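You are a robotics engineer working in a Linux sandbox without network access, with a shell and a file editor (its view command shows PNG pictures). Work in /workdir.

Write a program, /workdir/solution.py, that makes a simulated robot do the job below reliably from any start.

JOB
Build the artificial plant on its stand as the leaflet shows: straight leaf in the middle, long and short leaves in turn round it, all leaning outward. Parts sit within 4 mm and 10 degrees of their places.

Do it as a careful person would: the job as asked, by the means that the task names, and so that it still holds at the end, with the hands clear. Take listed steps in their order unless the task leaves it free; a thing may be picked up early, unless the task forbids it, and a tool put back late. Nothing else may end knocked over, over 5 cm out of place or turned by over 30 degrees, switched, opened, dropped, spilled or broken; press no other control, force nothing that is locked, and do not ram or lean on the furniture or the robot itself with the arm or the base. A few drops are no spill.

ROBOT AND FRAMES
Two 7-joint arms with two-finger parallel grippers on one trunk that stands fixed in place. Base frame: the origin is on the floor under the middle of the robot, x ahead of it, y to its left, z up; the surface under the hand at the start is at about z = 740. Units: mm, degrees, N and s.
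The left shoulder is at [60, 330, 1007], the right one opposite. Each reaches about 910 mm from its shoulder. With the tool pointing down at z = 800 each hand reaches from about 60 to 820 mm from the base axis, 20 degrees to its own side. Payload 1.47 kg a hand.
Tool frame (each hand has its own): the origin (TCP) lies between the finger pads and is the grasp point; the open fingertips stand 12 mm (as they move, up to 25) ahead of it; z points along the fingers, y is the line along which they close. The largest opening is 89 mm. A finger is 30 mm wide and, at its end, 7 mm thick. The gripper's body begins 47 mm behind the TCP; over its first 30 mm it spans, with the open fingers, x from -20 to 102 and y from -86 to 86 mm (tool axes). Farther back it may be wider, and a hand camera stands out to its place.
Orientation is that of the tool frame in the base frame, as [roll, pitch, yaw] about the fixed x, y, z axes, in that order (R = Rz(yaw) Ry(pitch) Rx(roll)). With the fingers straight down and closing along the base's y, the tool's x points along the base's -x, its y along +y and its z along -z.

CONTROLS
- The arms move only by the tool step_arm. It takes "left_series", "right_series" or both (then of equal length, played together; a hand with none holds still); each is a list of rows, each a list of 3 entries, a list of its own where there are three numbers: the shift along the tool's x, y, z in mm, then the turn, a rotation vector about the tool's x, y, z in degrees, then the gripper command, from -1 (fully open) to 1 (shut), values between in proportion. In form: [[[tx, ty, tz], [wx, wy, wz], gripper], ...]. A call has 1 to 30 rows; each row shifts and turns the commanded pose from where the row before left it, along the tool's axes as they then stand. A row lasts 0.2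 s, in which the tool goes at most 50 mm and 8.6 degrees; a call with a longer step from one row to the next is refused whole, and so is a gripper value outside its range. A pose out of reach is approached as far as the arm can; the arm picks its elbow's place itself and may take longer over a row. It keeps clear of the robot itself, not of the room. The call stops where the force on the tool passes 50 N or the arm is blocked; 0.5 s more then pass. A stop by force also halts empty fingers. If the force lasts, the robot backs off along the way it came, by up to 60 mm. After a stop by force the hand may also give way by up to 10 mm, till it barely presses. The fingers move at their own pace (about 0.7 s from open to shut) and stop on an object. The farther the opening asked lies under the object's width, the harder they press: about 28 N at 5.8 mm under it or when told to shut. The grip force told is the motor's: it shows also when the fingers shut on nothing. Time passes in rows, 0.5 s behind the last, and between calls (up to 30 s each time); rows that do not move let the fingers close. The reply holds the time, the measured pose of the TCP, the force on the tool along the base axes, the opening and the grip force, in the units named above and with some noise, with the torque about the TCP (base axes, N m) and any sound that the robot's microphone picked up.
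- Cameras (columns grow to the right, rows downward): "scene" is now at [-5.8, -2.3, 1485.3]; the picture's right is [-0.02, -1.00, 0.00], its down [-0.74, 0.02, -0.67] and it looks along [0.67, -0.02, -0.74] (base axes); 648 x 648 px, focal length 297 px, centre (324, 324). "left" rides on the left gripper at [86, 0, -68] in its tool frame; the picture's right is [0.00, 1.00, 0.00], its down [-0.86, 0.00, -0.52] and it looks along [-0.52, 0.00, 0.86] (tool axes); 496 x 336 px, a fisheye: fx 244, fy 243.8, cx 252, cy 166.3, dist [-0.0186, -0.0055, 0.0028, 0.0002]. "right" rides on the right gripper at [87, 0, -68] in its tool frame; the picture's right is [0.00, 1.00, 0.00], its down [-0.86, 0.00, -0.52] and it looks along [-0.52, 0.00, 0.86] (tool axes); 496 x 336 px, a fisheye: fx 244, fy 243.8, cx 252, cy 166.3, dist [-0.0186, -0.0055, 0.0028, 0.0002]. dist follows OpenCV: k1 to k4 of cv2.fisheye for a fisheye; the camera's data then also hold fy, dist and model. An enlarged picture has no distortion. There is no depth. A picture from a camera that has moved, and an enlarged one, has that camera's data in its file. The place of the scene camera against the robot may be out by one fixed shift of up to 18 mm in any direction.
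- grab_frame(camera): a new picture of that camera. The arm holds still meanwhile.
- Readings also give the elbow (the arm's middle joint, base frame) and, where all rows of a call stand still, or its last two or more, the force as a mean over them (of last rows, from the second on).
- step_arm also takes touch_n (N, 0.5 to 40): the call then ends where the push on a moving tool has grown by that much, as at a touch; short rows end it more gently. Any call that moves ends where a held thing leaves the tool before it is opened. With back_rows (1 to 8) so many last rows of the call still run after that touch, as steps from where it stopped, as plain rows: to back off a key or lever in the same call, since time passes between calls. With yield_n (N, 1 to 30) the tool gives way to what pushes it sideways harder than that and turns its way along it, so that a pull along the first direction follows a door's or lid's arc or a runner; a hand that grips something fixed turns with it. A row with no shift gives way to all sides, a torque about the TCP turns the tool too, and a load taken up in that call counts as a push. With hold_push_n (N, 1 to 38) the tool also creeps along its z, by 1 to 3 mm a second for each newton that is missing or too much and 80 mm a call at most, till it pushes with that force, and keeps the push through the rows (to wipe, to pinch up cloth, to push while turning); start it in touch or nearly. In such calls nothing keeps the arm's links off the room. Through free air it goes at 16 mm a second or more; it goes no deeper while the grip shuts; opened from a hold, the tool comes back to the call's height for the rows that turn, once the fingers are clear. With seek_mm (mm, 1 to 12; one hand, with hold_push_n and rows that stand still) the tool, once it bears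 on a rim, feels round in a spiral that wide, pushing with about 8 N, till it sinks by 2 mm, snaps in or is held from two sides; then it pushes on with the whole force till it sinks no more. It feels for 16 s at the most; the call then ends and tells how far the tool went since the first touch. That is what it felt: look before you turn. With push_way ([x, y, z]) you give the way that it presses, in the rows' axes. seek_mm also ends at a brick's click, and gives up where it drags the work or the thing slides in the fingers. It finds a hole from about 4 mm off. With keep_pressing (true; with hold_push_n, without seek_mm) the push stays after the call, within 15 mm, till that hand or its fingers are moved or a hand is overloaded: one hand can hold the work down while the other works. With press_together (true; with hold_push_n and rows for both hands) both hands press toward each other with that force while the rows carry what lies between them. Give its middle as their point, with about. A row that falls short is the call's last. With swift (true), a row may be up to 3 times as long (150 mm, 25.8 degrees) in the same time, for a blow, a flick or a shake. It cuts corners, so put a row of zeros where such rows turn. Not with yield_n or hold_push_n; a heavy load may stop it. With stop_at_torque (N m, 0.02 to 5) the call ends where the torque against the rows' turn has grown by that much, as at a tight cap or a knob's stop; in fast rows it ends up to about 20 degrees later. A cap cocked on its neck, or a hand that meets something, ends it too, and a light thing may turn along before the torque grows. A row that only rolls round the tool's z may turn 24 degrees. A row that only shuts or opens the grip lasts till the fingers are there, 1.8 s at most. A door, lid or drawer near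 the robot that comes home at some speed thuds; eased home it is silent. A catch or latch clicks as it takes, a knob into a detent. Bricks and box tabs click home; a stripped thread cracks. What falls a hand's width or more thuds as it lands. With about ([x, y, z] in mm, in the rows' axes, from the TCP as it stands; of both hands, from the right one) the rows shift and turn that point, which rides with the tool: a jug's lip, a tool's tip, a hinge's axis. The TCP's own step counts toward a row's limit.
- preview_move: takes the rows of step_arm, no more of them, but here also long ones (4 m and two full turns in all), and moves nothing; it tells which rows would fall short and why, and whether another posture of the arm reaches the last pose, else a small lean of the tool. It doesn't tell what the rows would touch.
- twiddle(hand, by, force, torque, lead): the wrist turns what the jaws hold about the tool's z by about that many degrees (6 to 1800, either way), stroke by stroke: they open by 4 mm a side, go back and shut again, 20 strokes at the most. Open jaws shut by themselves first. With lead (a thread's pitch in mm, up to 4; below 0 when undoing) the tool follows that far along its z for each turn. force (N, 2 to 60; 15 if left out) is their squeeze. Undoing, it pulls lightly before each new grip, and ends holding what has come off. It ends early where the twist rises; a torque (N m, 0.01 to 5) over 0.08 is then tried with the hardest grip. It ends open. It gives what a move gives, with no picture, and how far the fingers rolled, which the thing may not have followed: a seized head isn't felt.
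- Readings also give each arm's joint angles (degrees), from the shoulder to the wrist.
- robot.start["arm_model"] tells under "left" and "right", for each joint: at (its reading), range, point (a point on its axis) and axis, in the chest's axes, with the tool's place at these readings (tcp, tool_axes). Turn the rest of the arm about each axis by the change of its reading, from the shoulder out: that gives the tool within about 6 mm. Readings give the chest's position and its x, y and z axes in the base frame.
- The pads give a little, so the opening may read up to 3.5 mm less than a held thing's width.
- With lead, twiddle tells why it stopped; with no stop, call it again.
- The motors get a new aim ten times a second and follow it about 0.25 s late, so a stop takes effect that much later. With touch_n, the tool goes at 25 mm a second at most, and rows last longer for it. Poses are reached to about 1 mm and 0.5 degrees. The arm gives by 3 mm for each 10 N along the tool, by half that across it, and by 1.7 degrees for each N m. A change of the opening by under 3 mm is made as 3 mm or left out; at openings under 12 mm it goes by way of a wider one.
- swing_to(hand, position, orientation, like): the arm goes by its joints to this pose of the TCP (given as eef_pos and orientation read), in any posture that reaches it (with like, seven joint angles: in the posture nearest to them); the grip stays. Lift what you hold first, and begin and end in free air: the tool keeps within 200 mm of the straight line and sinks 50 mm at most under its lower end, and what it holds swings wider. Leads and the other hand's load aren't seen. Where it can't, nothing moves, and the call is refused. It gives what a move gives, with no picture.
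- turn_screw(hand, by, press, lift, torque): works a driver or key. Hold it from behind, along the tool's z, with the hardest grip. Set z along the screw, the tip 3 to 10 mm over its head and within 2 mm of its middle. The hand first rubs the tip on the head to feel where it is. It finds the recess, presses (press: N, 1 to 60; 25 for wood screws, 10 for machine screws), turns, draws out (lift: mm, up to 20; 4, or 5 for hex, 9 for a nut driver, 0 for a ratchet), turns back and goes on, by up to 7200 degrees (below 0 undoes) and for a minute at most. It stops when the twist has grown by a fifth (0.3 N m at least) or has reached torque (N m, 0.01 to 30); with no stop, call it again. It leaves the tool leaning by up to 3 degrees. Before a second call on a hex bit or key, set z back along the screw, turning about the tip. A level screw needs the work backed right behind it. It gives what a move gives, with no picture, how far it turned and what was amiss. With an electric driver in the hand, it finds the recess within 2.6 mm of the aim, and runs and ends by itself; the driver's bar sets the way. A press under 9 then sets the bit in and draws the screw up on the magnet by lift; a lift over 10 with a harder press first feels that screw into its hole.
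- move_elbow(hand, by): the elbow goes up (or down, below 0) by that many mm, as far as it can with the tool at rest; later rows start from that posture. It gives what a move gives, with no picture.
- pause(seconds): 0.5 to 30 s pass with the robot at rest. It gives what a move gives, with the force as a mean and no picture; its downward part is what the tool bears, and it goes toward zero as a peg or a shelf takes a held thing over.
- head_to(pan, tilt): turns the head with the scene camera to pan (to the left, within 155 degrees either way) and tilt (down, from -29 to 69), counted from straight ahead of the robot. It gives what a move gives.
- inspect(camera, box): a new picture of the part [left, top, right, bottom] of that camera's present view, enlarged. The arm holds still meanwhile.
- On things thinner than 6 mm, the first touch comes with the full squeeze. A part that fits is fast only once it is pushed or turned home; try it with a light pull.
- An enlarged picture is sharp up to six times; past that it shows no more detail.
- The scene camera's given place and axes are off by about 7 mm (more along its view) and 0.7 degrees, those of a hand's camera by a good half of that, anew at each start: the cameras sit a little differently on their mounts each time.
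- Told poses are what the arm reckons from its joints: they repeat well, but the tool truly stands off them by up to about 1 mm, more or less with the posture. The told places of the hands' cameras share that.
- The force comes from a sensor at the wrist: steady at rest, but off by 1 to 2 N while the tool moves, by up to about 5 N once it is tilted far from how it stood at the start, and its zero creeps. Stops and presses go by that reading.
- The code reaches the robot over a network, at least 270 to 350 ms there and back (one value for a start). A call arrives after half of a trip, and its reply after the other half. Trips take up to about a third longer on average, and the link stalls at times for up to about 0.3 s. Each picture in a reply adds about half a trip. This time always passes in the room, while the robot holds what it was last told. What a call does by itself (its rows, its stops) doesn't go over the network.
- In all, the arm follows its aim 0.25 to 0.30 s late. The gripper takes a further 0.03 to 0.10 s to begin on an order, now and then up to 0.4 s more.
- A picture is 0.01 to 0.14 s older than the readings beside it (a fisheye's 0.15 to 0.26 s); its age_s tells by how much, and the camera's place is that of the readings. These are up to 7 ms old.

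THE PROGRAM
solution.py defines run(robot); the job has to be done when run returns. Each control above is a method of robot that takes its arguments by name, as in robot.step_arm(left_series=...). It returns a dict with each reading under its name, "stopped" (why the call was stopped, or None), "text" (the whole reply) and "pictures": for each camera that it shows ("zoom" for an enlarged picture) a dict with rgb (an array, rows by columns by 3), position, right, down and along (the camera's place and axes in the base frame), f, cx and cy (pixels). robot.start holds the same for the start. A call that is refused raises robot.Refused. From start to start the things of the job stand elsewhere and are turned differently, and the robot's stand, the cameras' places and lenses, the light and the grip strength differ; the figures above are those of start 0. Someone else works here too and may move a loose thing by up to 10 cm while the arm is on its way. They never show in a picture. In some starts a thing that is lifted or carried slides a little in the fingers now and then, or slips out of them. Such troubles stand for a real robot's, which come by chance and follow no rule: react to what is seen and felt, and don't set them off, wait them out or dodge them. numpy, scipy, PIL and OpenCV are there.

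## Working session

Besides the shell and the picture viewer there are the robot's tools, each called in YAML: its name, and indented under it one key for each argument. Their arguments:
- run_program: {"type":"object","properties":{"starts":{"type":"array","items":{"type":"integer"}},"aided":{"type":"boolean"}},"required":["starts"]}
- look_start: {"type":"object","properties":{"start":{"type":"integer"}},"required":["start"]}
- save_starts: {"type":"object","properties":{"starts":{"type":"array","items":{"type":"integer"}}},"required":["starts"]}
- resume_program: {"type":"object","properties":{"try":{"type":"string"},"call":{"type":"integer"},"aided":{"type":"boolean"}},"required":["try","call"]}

Start 0 reads:
time: 0.0
left_eef_pos: [461.3, 28.1, 1111.4]
left_orientation: [-180.0, 0.2, -180.0]
left_contact_force: [0.0, 0.0, 0.0]
left_ft_torque: [0.0, 0.0, 0.0]
left_grip_width: 88.8
left_grasp_force: 0.0
left_joint angles: [26.2, 5.7, 11.6, 86.6, -1.2, 87.7, -142.2]
left_elbow: [127.2, 285.1, 1292.9]
right_eef_pos: [377.0, -314.7, 1085.5]
right_orientation: [179.9, 0.0, 179.8]
right_contact_force: [0.0, 0.0, 0.0]
right_ft_torque: [0.0, 0.0, 0.0]
right_grip_width: 88.8
right_grasp_force: 0.0
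right_joint angles: [58.4, -42.8, -36.5, 124.7, -23.8, 91.8, -150.8]
right_elbow: [-2.1, -490.0, 1251.0]
chest position: [-0.1, 0.0, 1007.2]
chest axes: [[1.0, -0.0002, 0.0], [0.0002, 1.0, 0.0], [0.0, 0.0, 1.0]]
head pan, tilt: [-1.4, 48.0]
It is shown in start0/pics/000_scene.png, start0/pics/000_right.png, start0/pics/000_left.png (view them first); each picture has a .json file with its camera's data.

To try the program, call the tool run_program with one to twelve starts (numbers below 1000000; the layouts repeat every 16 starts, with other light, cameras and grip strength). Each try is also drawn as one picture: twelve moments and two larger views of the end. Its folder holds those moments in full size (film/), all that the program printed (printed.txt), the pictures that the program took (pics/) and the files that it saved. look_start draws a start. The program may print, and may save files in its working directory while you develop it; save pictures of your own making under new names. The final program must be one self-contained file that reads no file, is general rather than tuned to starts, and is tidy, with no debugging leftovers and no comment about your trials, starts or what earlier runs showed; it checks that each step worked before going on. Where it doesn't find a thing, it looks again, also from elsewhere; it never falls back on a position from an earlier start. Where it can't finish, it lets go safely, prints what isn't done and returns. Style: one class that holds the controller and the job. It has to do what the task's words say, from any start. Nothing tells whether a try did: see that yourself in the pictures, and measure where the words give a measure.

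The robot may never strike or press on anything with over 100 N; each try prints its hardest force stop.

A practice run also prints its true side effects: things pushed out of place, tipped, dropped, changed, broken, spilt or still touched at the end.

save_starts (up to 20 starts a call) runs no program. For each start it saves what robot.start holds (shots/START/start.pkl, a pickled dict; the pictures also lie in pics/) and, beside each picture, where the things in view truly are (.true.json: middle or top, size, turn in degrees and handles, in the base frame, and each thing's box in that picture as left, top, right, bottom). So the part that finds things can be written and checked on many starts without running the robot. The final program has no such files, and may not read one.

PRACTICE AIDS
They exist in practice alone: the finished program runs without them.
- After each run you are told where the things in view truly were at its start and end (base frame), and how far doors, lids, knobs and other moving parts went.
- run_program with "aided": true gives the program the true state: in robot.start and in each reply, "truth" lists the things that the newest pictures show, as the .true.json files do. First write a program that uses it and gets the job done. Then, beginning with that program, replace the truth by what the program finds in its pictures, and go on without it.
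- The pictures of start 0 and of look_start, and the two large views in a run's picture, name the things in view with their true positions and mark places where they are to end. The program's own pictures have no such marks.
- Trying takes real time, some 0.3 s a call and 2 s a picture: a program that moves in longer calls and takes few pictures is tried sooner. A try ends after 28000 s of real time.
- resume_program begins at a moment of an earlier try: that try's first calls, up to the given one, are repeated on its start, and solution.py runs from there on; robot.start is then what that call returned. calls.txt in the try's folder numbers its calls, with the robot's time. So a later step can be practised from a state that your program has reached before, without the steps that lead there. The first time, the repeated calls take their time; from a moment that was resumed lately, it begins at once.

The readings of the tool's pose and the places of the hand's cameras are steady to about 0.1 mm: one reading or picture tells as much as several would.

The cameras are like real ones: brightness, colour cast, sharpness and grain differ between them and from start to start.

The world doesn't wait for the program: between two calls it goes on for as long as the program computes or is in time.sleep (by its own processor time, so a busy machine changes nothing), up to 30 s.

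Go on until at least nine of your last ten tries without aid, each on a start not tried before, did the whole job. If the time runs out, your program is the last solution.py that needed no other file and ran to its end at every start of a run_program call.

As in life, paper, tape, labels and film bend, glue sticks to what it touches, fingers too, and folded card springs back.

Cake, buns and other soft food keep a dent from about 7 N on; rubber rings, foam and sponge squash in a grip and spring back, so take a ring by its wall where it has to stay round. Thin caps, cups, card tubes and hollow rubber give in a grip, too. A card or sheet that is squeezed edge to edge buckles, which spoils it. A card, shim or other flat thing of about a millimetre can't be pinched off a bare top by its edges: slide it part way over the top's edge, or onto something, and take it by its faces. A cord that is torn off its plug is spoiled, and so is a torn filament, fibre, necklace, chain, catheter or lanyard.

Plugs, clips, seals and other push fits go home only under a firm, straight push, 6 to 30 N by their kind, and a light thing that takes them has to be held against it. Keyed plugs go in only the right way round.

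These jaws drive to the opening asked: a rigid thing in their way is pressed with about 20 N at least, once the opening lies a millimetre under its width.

```bash
cd /workdir; ls -laR . | head -50; cat start0/pics/*.json; nproc; free -g; python -V
```

```text
.:
total 16
drwxr-xr-x  4 agent agent 4096 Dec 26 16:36 .
drwxr-xr-x 22 root  root  4096 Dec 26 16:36 ..
drwxr-xr-x  2 agent agent 4096 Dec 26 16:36 pics
drwxr-xr-x  3 agent agent 4096 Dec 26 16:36 start0

./pics:
total 8
drwxr-xr-x 2 agent agent 4096 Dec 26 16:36 .
drwxr-xr-x 4 agent agent 4096 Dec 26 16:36 ..

./start0:
total 12
drwxr-xr-x 3 agent agent 4096 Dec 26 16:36 .
drwxr-xr-x 4 agent agent 4096 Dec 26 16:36 ..
drwxr-xr-x 2 agent agent 4096 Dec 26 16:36 pics

./start0/pics:
total 924
drwxr-xr-x 2 agent agent   4096 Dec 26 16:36 .
drwxr-xr-x 3 agent agent   4096 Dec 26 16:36 ..
-rw-r--r-- 1 agent agent    269 Jan  1  1970 000_left.json
-rw-r--r-- 1 agent agent 238381 Jan  1  1970 000_left.png
-rw-r--r-- 1 agent agent    272 Jan  1  1970 000_right.json
-rw-r--r-- 1 agent agent 218760 Jan  1  1970 000_right.png
-rw-r--r-- 1 agent agent    195 Jan  1  1970 000_scene.json
-rw-r--r-- 1 agent agent 459495 Jan  1  1970 000_scene.png
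{"position": [374.7, 27.4, 1178.3], "right": [0.0004, 1.0, -0.0017], "down": [0.8535, 0.0005, 0.5211], "along": [0.5211, -0.0016, -0.8535], "f": 244.0, "cx": 252.0, "cy": 166.3, "fy": 243.8, "dist": [-0.0186, -0.0055, 0.0028, 0.0002], "model": "fisheye", "age_s": 0.23}{"position": [290.8, -313.7, 1152.9], "right": [0.0031, 1.0, 0.0014], "down": [0.8552, -0.0034, 0.5183], "along": [0.5183, -0.0004, -0.8552], "f": 244.0, "cx": 252.0, "cy": 166.3, "fy": 243.8, "dist": [-0.0186, -0.0055, 0.0028, 0.0002], "model": "fisheye", "age_s": 0.241}{"position": [-5.8, -2.3, 1485.3], "right": [-0.0243, -0.9997, 0.0], "down": [-0.7434, 0.0181, -0.6686], "along": [0.6684, -0.0163, -0.7436], "f": 296.8, "cx": 324.0, "cy": 324.0, "age_s": 0.026}2
               total        used        free      shared  buff/cache   available
Mem:               3           0           3           0           0           3
Swap:              0           0           0
Python 3.13.15
```

View /workdir/start0/pics/000_scene.png

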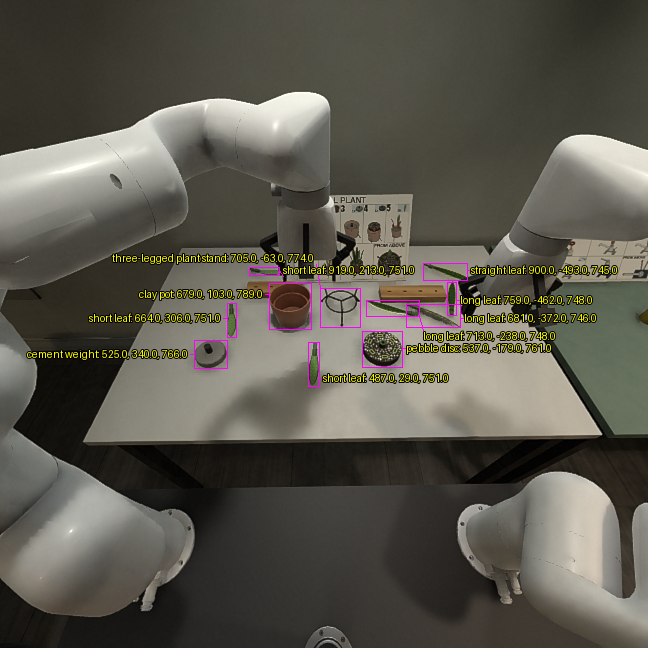

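View /workdir/start0/pics/000_right.png

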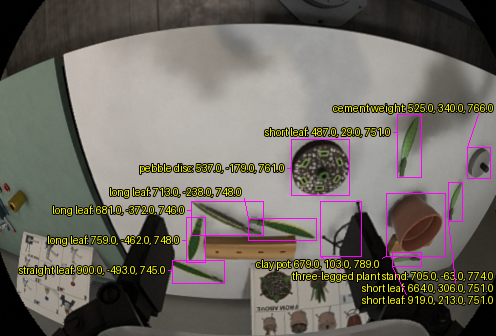

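View /workdir/start0/pics/000_left.png

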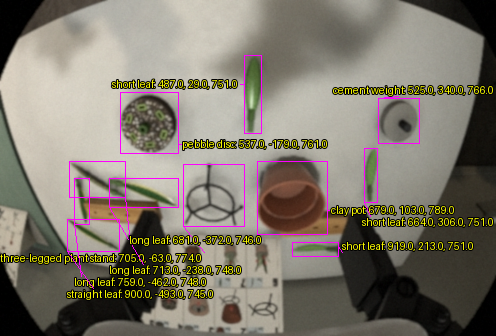

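save_starts:
  starts: [0,1,2,3,4,5,6,7,8,9,10,11,12,13,14,15]

```text
shots/0: start.pkl, pics/000_scene.true.json, pics/000_right.true.json, pics/000_left.true.json
shots/1: start.pkl, pics/000_scene.true.json, pics/000_right.true.json, pics/000_left.true.json
shots/2: start.pkl, pics/000_scene.true.json, pics/000_right.true.json, pics/000_left.true.json
shots/3: start.pkl, pics/000_scene.true.json, pics/000_right.true.json, pics/000_left.true.json
shots/4: start.pkl, pics/000_scene.true.json, pics/000_right.true.json, pics/000_left.true.json
shots/5: start.pkl, pics/000_scene.true.json, pics/000_right.true.json, pics/000_left.true.json
shots/6: start.pkl, pics/000_scene.true.json, pics/000_right.true.json, pics/000_left.true.json
shots/7: start.pkl, pics/000_scene.true.json, pics/000_right.true.json, pics/000_left.true.json
shots/8: start.pkl, pics/000_scene.true.json, pics/000_right.true.json, pics/000_left.true.json
shots/9: start.pkl, pics/000_scene.true.json, pics/000_right.true.json, pics/000_left.true.json
shots/10: start.pkl, pics/000_scene.true.json, pics/000_right.true.json, pics/000_left.true.json
shots/11: start.pkl, pics/000_scene.true.json, pics/000_right.true.json, pics/000_left.true.json
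shots/12: start.pkl, pics/000_scene.true.json, pics/000_right.true.json, pics/000_left.true.json
shots/13: start.pkl, pics/000_scene.true.json, pics/000_right.true.json, pics/000_left.true.json
shots/14: start.pkl, pics/000_scene.true.json, pics/000_right.true.json, pics/000_left.true.json
shots/15: start.pkl, pics/000_scene.true.json, pics/000_right.true.json, pics/000_left.true.json
```

look_start:
  start: 1

```text
time: 0.0
left_eef_pos: [441.6, 137.9, 1031.3]
left_orientation: [180.0, 0.1, -180.0]
left_contact_force: [0.0, 0.0, 0.0]
left_ft_torque: [0.0, 0.0, 0.0]
left_grip_width: 88.7
left_grasp_force: 0.0
left_joint angles: [41.2, -10.3, -13.3, 117.1, -2.5, 72.9, -151.2]
left_elbow: [67.0, 340.1, 1304.0]
right_eef_pos: [394.3, -242.3, 1097.0]
right_orientation: [180.0, 0.0, -180.0]
right_contact_force: [0.0, 0.0, 0.0]
right_ft_torque: [0.0, 0.0, 0.0]
right_grip_width: 88.7
right_grasp_force: 0.0
right_joint angles: [76.6, -39.1, -41.8, 118.6, -24.9, 92.4, -139.2]
right_elbow: [57.9, -489.0, 1259.1]
chest position: [-0.1, 0.2, 1007.0]
chest axes: [[1.0, -0.0002, 0.0], [0.0002, 1.0, 0.0], [0.0, 0.0, 1.0]]
head pan, tilt: [1.8, 53.2]
pictures: runs/002_start1/pics/000_scene.png, runs/002_start1/pics/000_right.png, runs/002_start1/pics/000_left.png
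```

```bash
cd /workdir; cat shots/0/pics/000_scene.true.json; echo; python -c "
import pickle
d=pickle.load(open('shots/0/start.pkl','rb'))
for k,v in d.items():
    if k!='pictures': print(k,repr(v))
for k,v in d['pictures'].items(): print(k,{a:(b if a!='rgb' else b.shape) for a,b in v.items()})
"; pip list 2>/dev/null
```

```text
{"time_s": 0.0, "things": [{"name": "three-legged plant stand", "centre": [705.0, -63.0, 774.0], "size": [142.0, 137.0, 70.0], "yaw": -90.0, "tilt": 0, "foot_top_z": [739.0, 809.0], "box": [320, 288, 360, 327]}, {"name": "clay pot", "centre": [679.0, 103.0, 789.0], "size": [132.0, 132.0, 98.0], "yaw": 15.0, "tilt": 0, "foot_top_z": [740.0, 838.0], "box": [269, 283, 311, 329]}, {"name": "cement weight", "centre": [525.0, 340.0, 766.0], "size": [90.0, 90.0, 52.0], "yaw": -4.0, "tilt": 0, "foot_top_z": [740.0, 792.0], "box": [194, 340, 227, 368]}, {"name": "pebble disc", "centre": [537.0, -179.0, 761.0], "size": [116.0, 116.0, 43.0], "yaw": 92.0, "tilt": 0, "foot_top_z": [740.0, 783.0], "box": [362, 331, 402, 367]}, {"name": "long leaf", "centre": [713.0, -238.0, 748.0], "size": [33.0, 39.0, 183.0], "yaw": -25.0, "tilt": 102, "foot_top_z": [710.0, 786.0], "box": [366, 300, 419, 316]}, {"name": "short leaf", "centre": [664.0, 306.0, 751.0], "size": [30.0, 47.0, 138.0], "yaw": 99.0, "tilt": 110, "foot_top_z": [705.0, 797.0], "box": [227, 303, 236, 337]}, {"name": "long leaf", "centre": [681.0, -372.0, 746.0], "size": [33.0, 39.0, 183.0], "yaw": -32.0, "tilt": 83, "foot_top_z": [710.0, 782.0], "box": [406, 304, 460, 327]}, {"name": "short leaf", "centre": [919.0, 213.0, 751.0], "size": [30.0, 47.0, 138.0], "yaw": 178.0, "tilt": 110, "foot_top_z": [705.0, 797.0], "box": [249, 267, 279, 275]}, {"name": "long leaf", "centre": [759.0, -462.0, 748.0],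 "size": [33.0, 39.0, 183.0], "yaw": -108.0, "tilt": 102, "foot_top_z": [710.0, 786.0], "box": [447, 282, 456, 315]}, {"name": "short leaf", "centre": [487.0, 29.0, 751.0], "size": [30.0, 47.0, 138.0], "yaw": 87.0, "tilt": 110, "foot_top_z": [705.0, 797.0], "box": [308, 342, 319, 386]}, {"name": "straight leaf", "centre": [900.0, -493.0, 745.0], "size": [32.0, 15.0, 208.0], "yaw": -32.0, "tilt": 92, "foot_top_z": [731.0, 759.0], "box": [423, 263, 467, 280]}]}
stopped None
text 'time: 0.0\nleft_eef_pos: [461.3, 28.1, 1111.4]\nleft_orientation: [-180.0, 0.2, -180.0]\nleft_contact_force: [0.0, 0.0, 0.0]\nleft_ft_torque: [0.0, 0.0, 0.0]\nleft_grip_width: 88.8\nleft_grasp_force: 0.0\nleft_joint angles: [26.2, 5.7, 11.6, 86.6, -1.2, 87.7, -142.2]\nleft_elbow: [127.2, 285.1, 1292.9]\nright_eef_pos: [377.0, -314.7, 1085.5]\nright_orientation: [179.9, 0.0, 179.8]\nright_contact_force: [0.0, 0.0, 0.0]\nright_ft_torque: [0.0, 0.0, 0.0]\nright_grip_width: 88.8\nright_grasp_force: 0.0\nright_joint angles: [58.4, -42.8, -36.5, 124.7, -23.8, 91.8, -150.8]\nright_elbow: [-2.1, -490.0, 1251.0]\nchest position: [-0.1, 0.0, 1007.2]\nchest axes: [[1.0, -0.0002, 0.0], [0.0002, 1.0, 0.0], [0.0, 0.0, 1.0]]\nhead pan, tilt: [-1.4, 48.0]'
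time 0.0
left_eef_pos [461.3, 28.1, 1111.4]
left_orientation [-180.0, 0.2, -180.0]
left_contact_force [0.0, 0.0, 0.0]
left_ft_torque [0.0, 0.0, 0.0]
left_grip_width 88.8
left_grasp_force 0.0
left_joint angles [26.2, 5.7, 11.6, 86.6, -1.2, 87.7, -142.2]
left_elbow [127.2, 285.1, 1292.9]
right_eef_pos [377.0, -314.7, 1085.5]
right_orientation [179.9, 0.0, 179.8]
right_contact_force [0.0, 0.0, 0.0]
right_ft_torque [0.0, 0.0, 0.0]
right_grip_width 88.8
right_grasp_force 0.0
right_joint angles [58.4, -42.8, -36.5, 124.7, -23.8, 91.8, -150.8]
right_elbow [-2.1, -490.0, 1251.0]
chest position [-0.1, 0.0, 1007.2]
chest axes [[1.0, -0.0002, 0.0], [0.0002, 1.0, 0.0], [0.0, 0.0, 1.0]]
head pan, tilt [-1.4, 48.0]
arm_model {'left': {'at': [26.16, 5.68, 11.64, 86.59, -1.21, 87.69, -142.2], 'range': [[-175.0, 175.0], [-116.0, 118.0], [-175.0, 175.0], [-3.0, 181.0], [-175.0, 175.0], [-95.0, 178.0], [-175.0, 175.0]], 'point': [[60.0, 330.0, 0.0], [60.0, 330.0, 0.0], [86.0, 317.2, 291.6], [127.3, 285.1, 286.5], [401.0, 74.8, 351.0], [401.0, 74.8, 351.0], [461.3, 28.2, 254.2]], 'axis': [[0.0, 0.0, -1.0], [0.4409, 0.8975, 0.0], [-0.0889, 0.0437, -0.9951], [0.6121, 0.7905, -0.02], [-0.7897, 0.6124, 0.0377], [0.6128, 0.7902, 0.0011], [-0.0027, 0.0008, 1.0]], 'slides': [False, False, False, False, False, False, False], 'tcp': [461.7, 28.1, 104.4], 'tool_axes': [[-1.0, -0.0001, -0.0027], [-0.0001, 1.0, -0.0008], [0.0027, -0.0008, -1.0]]}, 'right': {'at': [58.38, -42.84, -36.55, 124.69, -23.77, 91.79, -150.77], 'range': [[-175.0, 175.0], [-116.0, 118.0], [-175.0, 175.0], [-3.0, 181.0], [-175.0, 175.0], [-95.0, 178.0], [-175.0, 175.0]], 'point': [[60.0, -330.0, 0.0], [60.0, -330.0, 0.0], [-44.4, -499.7, 214.8], [-1.6, -489.7, 243.5], [310.9, -352.0, 325.2], [310.9, -352.0, 325.2], [377.3, -314.9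, 228.3]], 'axis': [[0.0, 0.0, 1.0], [-0.8516, 0.5242, 0.0], [-0.3565, -0.5791, 0.7332], [-0.4552, 0.793, 0.4049], [0.8737, 0.4854, 0.0319], [-0.4857, 0.8741, 0.0022], [-0.0005, 0.0022, -1.0]], 'slides': [False, False, False, False, False, False, False], 'tcp': [377.2, -314.6, 78.5], 'tool_axes': [[-1.0, 0.003, 0.0006], [0.003, 1.0, 0.0022], [-0.0005, 0.0022, -1.0]]}}
scene {'position': array([  -5.8,   -2.3, 1485.3]), 'right': array([-0.0243, -0.9997,  0.    ]), 'down': array([-0.7434,  0.0181, -0.6686]), 'along': array([ 0.6684, -0.0163, -0.7436]), 'f': 296.8, 'cx': 324.0, 'cy': 324.0, 'age_s': 0.026, 'rgb': (648, 648, 3)}
right {'position': array([ 290.8, -313.7, 1152.9]), 'right': array([0.0031, 1.    , 0.0014]), 'down': array([ 0.8552, -0.0034,  0.5183]), 'along': array([ 5.183e-01, -4.000e-04, -8.552e-01]), 'f': 244.0, 'cx': 252.0, 'cy': 166.3, 'fy': 243.8, 'dist': array([-0.0186, -0.0055,  0.0028,  0.0002]), 'model': 'fisheye', 'age_s': 0.241, 'rgb': (336, 496, 3)}
left {'position': array([ 374.7,   27.4, 1178.3]), 'right': array([ 4.0e-04,  1.0e+00, -1.7e-03]), 'down': array([8.535e-01, 5.000e-04, 5.211e-01]), 'along': array([ 0.5211, -0.0016, -0.8535]), 'f': 244.0, 'cx': 252.0, 'cy': 166.3, 'fy': 243.8, 'dist': array([-0.0186, -0.0055,  0.0028,  0.0002]), 'model': 'fisheye', 'age_s': 0.23, 'rgb': (336, 496, 3)}
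```

View /workdir/runs/002_start1/pics/000_scene.png

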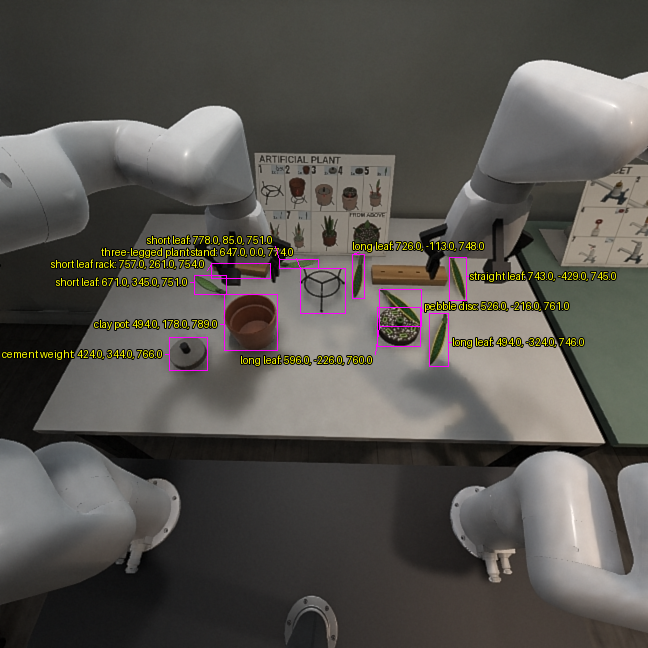

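```bash
cd /workdir; cat > /tmp/a.py <<'E'
import json,pickle
for s in range(16):
    seen={}
    for c in ['scene','left','right']:
        for t in json.load(open(f'shots/{s}/pics/000_{c}.true.json'))['things']:
            seen[(t['name'],tuple(t['centre']))]=t
    d=pickle.load(open(f'shots/{s}/start.pkl','rb'))
    print('---',s,d['left_eef_pos'],d['right_eef_pos'],d['head pan, tilt'])
    for k in sorted(seen):
        t=seen[k]; print('  ',t['name'],t['centre'],t['size'],t['yaw'],t['tilt'],{a:b for a,b in t.items() if a not in('name','centre','size','yaw','tilt','box','foot_top_z')})
E
python /tmp/a.py; cat > /tmp/b.py <<'E'
import pickle,cv2,numpy as np
for g in range(2):
  ims=[]
  for s in range(g*8,g*8+8):
    d=pickle.load(open(f'shots/{s}/start.pkl','rb'))
    im=d['pictures']['scene']['rgb'][130:480,40:640,::-1].copy()
    im=cv2.resize(im,None,fx=1.4,fy=1.4,interpolation=cv2.INTER_CUBIC)
    cv2.putText(im,str(s),(5,25),0,1,(0,255,255),2)
    ims.append(im)
  cv2.imwrite(f'/tmp/sheet{g}.png',np.vstack([np.hstack(ims[i:i+2]) for i in range(0,8,2)]))
E
python /tmp/b.py
```

```text
--- 0 [461.3, 28.1, 1111.4] [377.0, -314.7, 1085.5] [-1.4, 48.0]
   cement weight [525.0, 340.0, 766.0] [90.0, 90.0, 52.0] -4.0 0 {}
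   clay pot [679.0, 103.0, 789.0] [132.0, 132.0, 98.0] 15.0 0 {}
   long leaf [681.0, -372.0, 746.0] [33.0, 39.0, 183.0] -32.0 83 {}
   long leaf [713.0, -238.0, 748.0] [33.0, 39.0, 183.0] -25.0 102 {}
   long leaf [759.0, -462.0, 748.0] [33.0, 39.0, 183.0] -108.0 102 {}
   pebble disc [537.0, -179.0, 761.0] [116.0, 116.0, 43.0] 92.0 0 {}
   short leaf [487.0, 29.0, 751.0] [30.0, 47.0, 138.0] 87.0 110 {}
   short leaf [664.0, 306.0, 751.0] [30.0, 47.0, 138.0] 99.0 110 {}
   short leaf [919.0, 213.0, 751.0] [30.0, 47.0, 138.0] 178.0 110 {}
   straight leaf [900.0, -493.0, 745.0] [32.0, 15.0, 208.0] -32.0 92 {}
   three-legged plant stand [705.0, -63.0, 774.0] [142.0, 137.0, 70.0] -90.0 0 {}
--- 1 [441.6, 137.9, 1031.3] [394.3, -242.3, 1097.0] [1.8, 53.2]
   cement weight [424.0, 344.0, 766.0] [90.0, 90.0, 52.0] 175.0 0 {}
   clay pot [494.0, 178.0, 789.0] [132.0, 132.0, 98.0] -73.0 0 {}
   long leaf [494.0, -324.0, 746.0] [33.0, 39.0, 183.0] -113.0 83 {}
   long leaf [596.0, -226.0, 760.0] [33.0, 39.0, 183.0] -60.0 71 {}
   long leaf [726.0, -113.0, 748.0] [33.0, 39.0, 183.0] 81.0 102 {}
   pebble disc [526.0, -216.0, 761.0] [116.0, 116.0, 43.0] 160.0 0 {}
   short leaf [671.0, 345.0, 751.0] [30.0, 47.0, 138.0] -34.0 110 {}
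   short leaf [778.0, 85.0, 751.0] [30.0, 47.0, 138.0] -166.0 110 {}
   short leaf [811.0, 281.0, 751.0] [30.0, 47.0, 138.0] 172.0 110 {}
   short leaf rack [757.0, 261.0, 754.0] [175.0, 60.0, 28.0] -99.0 0 {}
   straight leaf [743.0, -429.0, 745.0] [32.0, 15.0, 208.0] -89.0 92 {}
   three-legged plant stand [647.0, 0.0, 774.0] [142.0, 137.0, 70.0] -90.0 0 {}
--- 2 [394.9, 550.3, 1111.9] [382.0, -261.2, 1092.9] [0.0, 48.6]
   cement weight [559.0, 356.0, 766.0] [90.0, 90.0, 52.0] -159.0 0 {}
   clay pot [620.0, 190.0, 789.0] [132.0, 132.0, 98.0] -90.0 0 {}
   long leaf [480.0, 28.0, 748.0] [33.0, 39.0, 183.0] -19.0 102 {}
   long leaf [693.0, -367.0, 755.0] [33.0, 39.0, 183.0] -155.0 90 {}
   long leaf [786.0, -216.0, 746.0] [33.0, 39.0, 183.0] 175.0 83 {}
   pebble disc [524.0, -225.0, 761.0] [116.0, 116.0, 43.0] -174.0 0 {}
   short leaf [701.0, 144.0, 751.0] [30.0, 47.0, 138.0] 18.0 110 {}
   short leaf [742.0, 427.0, 751.0] [30.0, 47.0, 138.0] 173.0 110 {}
   short leaf [773.0, 235.0, 814.0] [30.0, 47.0, 138.0] 90.0 2 {}
   straight leaf [790.0, -396.0, 745.0] [32.0, 15.0, 208.0] 120.0 92 {}
   three-legged plant stand [676.0, -34.0, 774.0] [142.0, 137.0, 70.0] 144.0 0 {}
--- 3 [415.1, 205.0, 1081.0] [367.2, -135.9, 1078.5] [5.1, 43.7]
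   cement weight [650.0, 546.0, 766.0] [90.0, 90.0, 52.0] 70.0 0 {}
   clay pot [562.0, 318.0, 789.0] [132.0, 132.0, 98.0] 20.0 0 {}
   long leaf [633.0, -384.0, 746.0] [33.0, 39.0, 183.0] -9.0 83 {}
   long leaf [647.0, -133.0, 748.0] [33.0, 39.0, 183.0] -26.0 102 {}
   long leaf [738.0, -222.0, 766.0] [33.0, 39.0, 183.0] -88.0 80 {}
   pebble disc [433.0, -81.0, 761.0] [116.0, 116.0, 43.0] 167.0 0 {}
   short leaf [698.0, 296.0, 751.0] [30.0, 47.0, 138.0] 16.0 110 {}
   short leaf [709.0, 74.0, 751.0] [30.0, 47.0, 138.0] 132.0 110 {}
   short leaf [898.0, 415.0, 751.0] [30.0, 47.0, 138.0] 49.0 110 {}
   straight leaf [554.0, -323.0, 745.0] [32.0, 15.0, 208.0] 117.0 92 {}
   three-legged plant stand [514.0, 121.0, 774.0] [142.0, 137.0, 70.0] -82.0 0 {}
--- 4 [433.5, 162.5, 1065.2] [434.2, -159.8, 1059.1] [7.2, 50.5]
   cement weight [533.0, 520.0, 766.0] [90.0, 90.0, 52.0] -146.0 0 {}
   clay pot [542.0, 300.0, 789.0] [132.0, 132.0, 98.0] 11.0 0 {}
   long leaf [603.0, -38.0, 748.0] [33.0, 39.0, 183.0] -119.0 102 {}
   long leaf [720.0, -352.0, 748.0] [33.0, 39.0, 183.0] -48.0 102 {}
   long leaf [803.0, -144.0, 746.0] [33.0, 39.0, 183.0] -165.0 83 {}
   long leaf rack [725.0, -170.0, 754.0] [230.0, 60.0, 28.0] -90.0 0 {}
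   pebble disc [466.0, -163.0, 761.0] [116.0, 116.0, 43.0] -19.0 0 {}
   short leaf [679.0, 543.0, 751.0] [30.0, 47.0, 138.0] -103.0 110 {}
   short leaf [690.0, 384.0, 751.0] [30.0, 47.0, 138.0] 157.0 110 {}
   short leaf [757.0, 154.0, 746.0] [30.0, 47.0, 138.0] 44.0 80 {}
   straight leaf [585.0, -315.0, 745.0] [32.0, 15.0, 208.0] 6.0 92 {}
   three-legged plant stand [700.0, 99.0, 774.0] [142.0, 137.0, 70.0] -96.0 0 {}
--- 5 [449.8, 109.5, 1031.9] [378.0, -266.7, 1085.7] [0.2, 52.6]
   cement weight [641.0, 380.0, 766.0] [90.0, 90.0, 52.0] 157.0 0 {}
   clay pot [620.0, 240.0, 789.0] [132.0, 132.0, 98.0] -90.0 0 {}
   long leaf [681.0, -396.0, 748.0] [33.0, 39.0, 183.0] 144.0 102 {}
   long leaf [714.0, -71.0, 748.0] [33.0, 39.0, 183.0] 75.0 102 {}
   long leaf [796.0, -286.0, 748.0] [33.0, 39.0, 183.0] 153.0 102 {}
   long leaf rack [663.0, -231.0, 754.0] [230.0, 60.0, 28.0] -94.0 0 {}
   pebble disc [482.0, -145.0, 761.0] [116.0, 116.0, 43.0] -115.0 0 {}
   short leaf [408.0, 308.0, 751.0] [30.0, 47.0, 138.0] -40.0 110 {}
   short leaf [755.0, 130.0, 761.0] [30.0, 47.0, 138.0] 37.0 90 {}
   short leaf [775.0, 221.0, 814.0] [30.0, 47.0, 138.0] 91.0 2 {}
   short leaf rack [757.0, 221.0, 754.0] [175.0, 60.0, 28.0] -89.0 0 {}
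   straight leaf [528.0, -370.0, 745.0] [32.0, 15.0, 208.0] 118.0 92 {}
   three-legged plant stand [542.0, 65.0, 774.0] [142.0, 137.0, 70.0] -161.0 0 {}
--- 6 [462.7, 7.2, 1026.0] [348.8, -348.8, 1100.8] [-10.1, 48.6]
   cement weight [576.0, 230.0, 766.0] [90.0, 90.0, 52.0] -50.0 0 {}
   clay pot [574.0, 53.0, 789.0] [132.0, 132.0, 98.0] 4.0 0 {}
   long leaf [522.0, -401.0, 746.0] [33.0, 39.0, 183.0] -56.0 83 {}
   long leaf [646.0, -209.0, 746.0] [33.0, 39.0, 183.0] -140.0 83 {}
   long leaf [717.0, -391.0, 836.0] [33.0, 39.0, 183.0] 85.0 2 {}
   pebble disc [465.0, -228.0, 761.0] [116.0, 116.0, 43.0] 48.0 0 {}
   short leaf [699.0, 118.0, 751.0] [30.0, 47.0, 138.0] -17.0 110 {}
   short leaf [744.0, -49.0, 745.0] [30.0, 47.0, 138.0] -11.0 75 {}
   short leaf [749.0, 255.0, 751.0] [30.0, 47.0, 138.0] 72.0 110 {}
   short leaf rack [755.0, 135.0, 754.0] [175.0, 60.0, 28.0] -90.0 0 {}
   straight leaf [571.0, -461.0, 745.0] [32.0, 15.0, 208.0] 151.0 92 {}
   three-legged plant stand [650.0, -103.0, 774.0] [142.0, 137.0, 70.0] -92.0 0 {}
--- 7 [375.2, 114.7, 1102.5] [406.8, -293.1, 1062.5] [-0.8, 44.9]
   cement weight [541.0, 385.0, 766.0] [90.0, 90.0, 52.0] -68.0 0 {}
   clay pot [488.0, 130.0, 789.0] [132.0, 132.0, 98.0] -106.0 0 {}
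   long leaf [512.0, -275.0, 748.0] [33.0, 39.0, 183.0] -26.0 102 {}
   long leaf [650.0, -382.0, 748.0] [33.0, 39.0, 183.0] -173.0 102 {}
   long leaf [740.0, -188.0, 836.0] [33.0, 39.0, 183.0] 90.0 2 {}
   long leaf rack [725.0, -270.0, 754.0] [230.0, 60.0, 28.0] -90.0 0 {}
   pebble disc [462.0, -66.0, 761.0] [116.0, 116.0, 43.0] -77.0 0 {}
   short leaf [669.0, -211.0, 751.0] [30.0, 47.0, 138.0] -15.0 110 {}
   short leaf [739.0, 201.0, 751.0] [30.0, 47.0, 138.0] 148.0 110 {}
   short leaf [871.0, 377.0, 751.0] [30.0, 47.0, 138.0] -178.0 110 {}
   straight leaf [758.0, -329.0, 770.0] [32.0, 15.0, 208.0] 94.0 75 {}
   three-legged plant stand [709.0, 43.0, 774.0] [142.0, 137.0, 70.0] 88.0 0 {}
--- 8 [380.2, 91.6, 1061.7] [439.6, -345.1, 1069.7] [-5.1, 49.4]
   cement weight [468.0, 283.0, 766.0] [90.0, 90.0, 52.0] -26.0 0 {}
   clay pot [624.0, 144.0, 789.0] [132.0, 132.0, 98.0] 83.0 0 {}
   long leaf [657.0, -204.0, 748.0] [33.0, 39.0, 183.0] 48.0 102 {}
   long leaf [676.0, -501.0, 748.0] [33.0, 39.0, 183.0] 74.0 102 {}
   long leaf [709.0, -147.0, 748.0] [33.0, 39.0, 183.0] -119.0 102 {}
   pebble disc [541.0, -188.0, 761.0] [116.0, 116.0, 43.0] -1.0 0 {}
   short leaf [706.0, 420.0, 751.0] [30.0, 47.0, 138.0] -138.0 110 {}
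   short leaf [716.0, 188.0, 796.0] [30.0, 47.0, 138.0] -66.0 25 {}
   short leaf [819.0, -9.0, 751.0] [30.0, 47.0, 138.0] 139.0 110 {}
   straight leaf [870.0, -419.0, 745.0] [32.0, 15.0, 208.0] 126.0 92 {}
   three-legged plant stand [645.0, -29.0, 774.0] [142.0, 137.0, 70.0] -7.0 0 {}
--- 9 [356.2, 162.8, 1099.5] [412.4, -209.9, 1078.4] [6.8, 47.4]
   cement weight [590.0, 522.0, 766.0] [90.0, 90.0, 52.0] -179.0 0 {}
   clay pot [544.0, 321.0, 789.0] [132.0, 132.0, 98.0] -159.0 0 {}
   long leaf [634.0, -266.0, 748.0] [33.0, 39.0, 183.0] -144.0 102 {}
   long leaf [676.0, 77.0, 748.0] [33.0, 39.0, 183.0] 164.0 102 {}
   long leaf [788.0, -126.0, 748.0] [33.0, 39.0, 183.0] -11.0 102 {}
   pebble disc [536.0, -115.0, 761.0] [116.0, 116.0, 43.0] 2.0 0 {}
   short leaf [740.0, 523.0, 751.0] [30.0, 47.0, 138.0] -74.0 110 {}
   short leaf [761.0, 123.0, 751.0] [30.0, 47.0, 138.0] -47.0 110 {}
   short leaf [773.0, 335.0, 814.0] [30.0, 47.0, 138.0] 90.0 2 {}
   straight leaf [654.0, -339.0, 745.0] [32.0, 15.0, 208.0] -121.0 92 {}
   three-legged plant stand [528.0, 74.0, 774.0] [142.0, 137.0, 70.0] 13.0 0 {}
--- 10 [425.4, 182.3, 1022.3] [433.0, -164.4, 1063.5] [4.2, 53.2]
   cement weight [558.0, 463.0, 766.0] [90.0, 90.0, 52.0] -51.0 0 {}
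   clay pot [626.0, 263.0, 789.0] [132.0, 132.0, 98.0] -170.0 0 {}
   long leaf [551.0, 82.0, 748.0] [33.0, 39.0, 183.0] 62.0 102 {}
   long leaf [628.0, -212.0, 746.0] [33.0, 39.0, 183.0] -5.0 83 {}
   long leaf [698.0, -55.0, 766.0] [33.0, 39.0, 183.0] -99.0 81 {}
   long leaf rack [708.0, -123.0, 754.0] [230.0, 60.0, 28.0] -88.0 0 {}
   pebble disc [543.0, -73.0, 761.0] [116.0, 116.0, 43.0] 29.0 0 {}
   short leaf [753.0, 465.0, 751.0] [30.0, 47.0, 138.0] 83.0 110 {}
   short leaf [769.0, 87.0, 751.0] [30.0, 47.0, 138.0] 158.0 110 {}
   short leaf [779.0, 362.0, 814.0] [30.0, 47.0, 138.0] 94.0 2 {}
   straight leaf [720.0, -386.0, 745.0] [32.0, 15.0, 208.0] 129.0 92 {}
   three-legged plant stand [647.0, 100.0, 774.0] [142.0, 137.0, 70.0] -90.0 0 {}
--- 11 [391.1, 556.2, 1092.0] [390.6, -247.6, 1088.8] [-0.7, 44.7]
   cement weight [474.0, 309.0, 766.0] [90.0, 90.0, 52.0] 130.0 0 {}
   clay pot [561.0, 162.0, 789.0] [132.0, 132.0, 98.0] 1.0 0 {}
   long leaf [598.0, -226.0, 748.0] [33.0, 39.0, 183.0] -8.0 102 {}
   long leaf [740.0, -298.0, 836.0] [33.0, 39.0, 183.0] 90.0 2 {}
   long leaf [778.0, -152.0, 748.0] [33.0, 39.0, 183.0] 17.0 102 {}
   pebble disc [444.0, -78.0, 761.0] [116.0, 116.0, 43.0] 77.0 0 {}
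   short leaf [706.0, 204.0, 751.0] [30.0, 47.0, 138.0] 3.0 110 {}
   short leaf [777.0, 244.0, 814.0] [30.0, 47.0, 138.0] 99.0 2 {}
   short leaf [797.0, 361.0, 751.0] [30.0, 47.0, 138.0] 87.0 110 {}
   straight leaf [578.0, -372.0, 745.0] [32.0, 15.0, 208.0] -59.0 92 {}
   three-legged plant stand [647.0, 0.0, 774.0] [142.0, 137.0, 70.0] -90.0 0 {}
--- 12 [443.6, 131.4, 1029.0] [404.6, -225.8, 1048.3] [2.1, 47.3]
   cement weight [750.0, 436.0, 766.0] [90.0, 90.0, 52.0] -111.0 0 {}
   clay pot [620.0, 190.0, 789.0] [132.0, 132.0, 98.0] -90.0 0 {}
   long leaf [614.0, -329.0, 748.0] [33.0, 39.0, 183.0] 154.0 102 {}
   long leaf [651.0, -161.0, 748.0] [33.0, 39.0, 183.0] -53.0 102 {}
   long leaf [672.0, -221.0, 749.0] [33.0, 39.0, 183.0] 0.0 101 {}
   long leaf rack [725.0, -270.0, 754.0] [230.0, 60.0, 28.0] -90.0 0 {}
   pebble disc [445.0, -195.0, 761.0] [116.0, 116.0, 43.0] 149.0 0 {}
   short leaf [582.0, 334.0, 751.0] [30.0, 47.0, 138.0] -147.0 110 {}
   short leaf [855.0, 217.0, 814.0] [30.0, 47.0, 138.0] 94.0 2 {}
   short leaf [859.0, 162.0, 814.0] [30.0, 47.0, 138.0] 94.0 2 {}
   straight leaf [725.0, -353.0, 849.0] [32.0, 15.0, 208.0] -90.0 0 {}
   three-legged plant stand [615.0, 10.0, 774.0] [142.0, 137.0, 70.0] 38.0 0 {}
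--- 13 [577.6, 318.1, 1013.2] [355.5, -164.1, 1104.2] [9.9, 56.3]
   cement weight [539.0, 464.0, 766.0] [90.0, 90.0, 52.0] -143.0 0 {}
   clay pot [458.0, 188.0, 789.0] [132.0, 132.0, 98.0] 152.0 0 {}
   long leaf [663.0, -44.0, 748.0] [33.0, 39.0, 183.0] 174.0 102 {}
   long leaf [688.0, -332.0, 746.0] [33.0, 39.0, 183.0] 86.0 83 {}
   long leaf [759.0, 110.0, 748.0] [33.0, 39.0, 183.0] -37.0 102 {}
   pebble disc [461.0, -12.0, 761.0] [116.0, 116.0, 43.0] 149.0 0 {}
   plant leaflet [919.0, 100.0, 873.0] [420.0, 193.0, 265.0] -90.0 0 {}
   short leaf [685.0, 480.0, 751.0] [30.0, 47.0, 138.0] -67.0 110 {}
   short leaf [773.0, 335.0, 814.0] [30.0, 47.0, 138.0] 90.0 2 {}
   short leaf [805.0, 255.0, 751.0] [30.0, 47.0, 138.0] -179.0 110 {}
   short leaf rack [755.0, 335.0, 754.0] [175.0, 60.0, 28.0] -90.0 0 {}
   straight leaf [630.0, -241.0, 745.0] [32.0, 15.0, 208.0] -37.0 92 {}
   three-legged plant stand [636.0, 114.0, 774.0] [142.0, 137.0, 70.0] -91.0 0 {}
--- 14 [384.4, 565.7, 1109.1] [413.7, -208.0, 1069.8] [-0.1, 42.8]
   cement weight [458.0, 292.0, 766.0] [90.0, 90.0, 52.0] 58.0 0 {}
   clay pot [616.0, 230.0, 789.0] [132.0, 132.0, 98.0] -90.0 0 {}
   long leaf [513.0, -260.0, 748.0] [33.0, 39.0, 183.0] -91.0 102 {}
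   long leaf [615.0, -306.0, 750.0] [33.0, 39.0, 183.0] 133.0 99 {}
   long leaf [773.0, -58.0, 748.0] [33.0, 39.0, 183.0] -168.0 102 {}
   long leaf rack [724.0, -229.0, 754.0] [230.0, 60.0, 28.0] -100.0 0 {}
   pebble disc [541.0, -155.0, 761.0] [116.0, 116.0, 43.0] 88.0 0 {}
   short leaf [653.0, 380.0, 751.0] [30.0, 47.0, 138.0] -37.0 110 {}
   short leaf [761.0, 134.0, 751.0] [30.0, 47.0, 138.0] 121.0 110 {}
   short leaf [779.0, 324.0, 814.0] [30.0, 47.0, 138.0] 80.0 2 {}
   straight leaf [558.0, -365.0, 745.0] [32.0, 15.0, 208.0] -19.0 92 {}
   three-legged plant stand [588.0, 28.0, 774.0] [142.0, 137.0, 70.0] -38.0 0 {}
--- 15 [421.1, 192.3, 1009.2] [435.4, -156.9, 1013.7] [6.0, 50.3]
   cement weight [585.0, 563.0, 766.0] [90.0, 90.0, 52.0] -91.0 0 {}
   clay pot [528.0, 357.0, 789.0] [132.0, 132.0, 98.0] -94.0 0 {}
   long leaf [670.0, -100.0, 748.0] [33.0, 39.0, 183.0] 176.0 102 {}
   long leaf [772.0, -161.0, 836.0] [33.0, 39.0, 183.0] 92.0 2 {}
   long leaf [811.0, -250.0, 762.0] [33.0, 39.0, 183.0] 91.0 92 {}
   long leaf rack [758.0, -189.0, 754.0] [230.0, 60.0, 28.0] -88.0 0 {}
   pebble disc [472.0, -95.0, 761.0] [116.0, 116.0, 43.0] 61.0 0 {}
   short leaf [659.0, 391.0, 751.0] [30.0, 47.0, 138.0] -20.0 110 {}
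   short leaf [697.0, 378.0, 751.0] [30.0, 47.0, 138.0] -7.0 110 {}
   short leaf [735.0, 197.0, 751.0] [30.0, 47.0, 138.0] 76.0 110 {}
   short leaf rack [755.0, 335.0, 754.0] [175.0, 60.0, 28.0] -90.0 0 {}
   straight leaf [622.0, -311.0, 745.0] [32.0, 15.0, 208.0] -9.0 92 {}
   three-legged plant stand [517.0, 102.0, 774.0] [142.0, 137.0, 70.0] 145.0 0 {}
```

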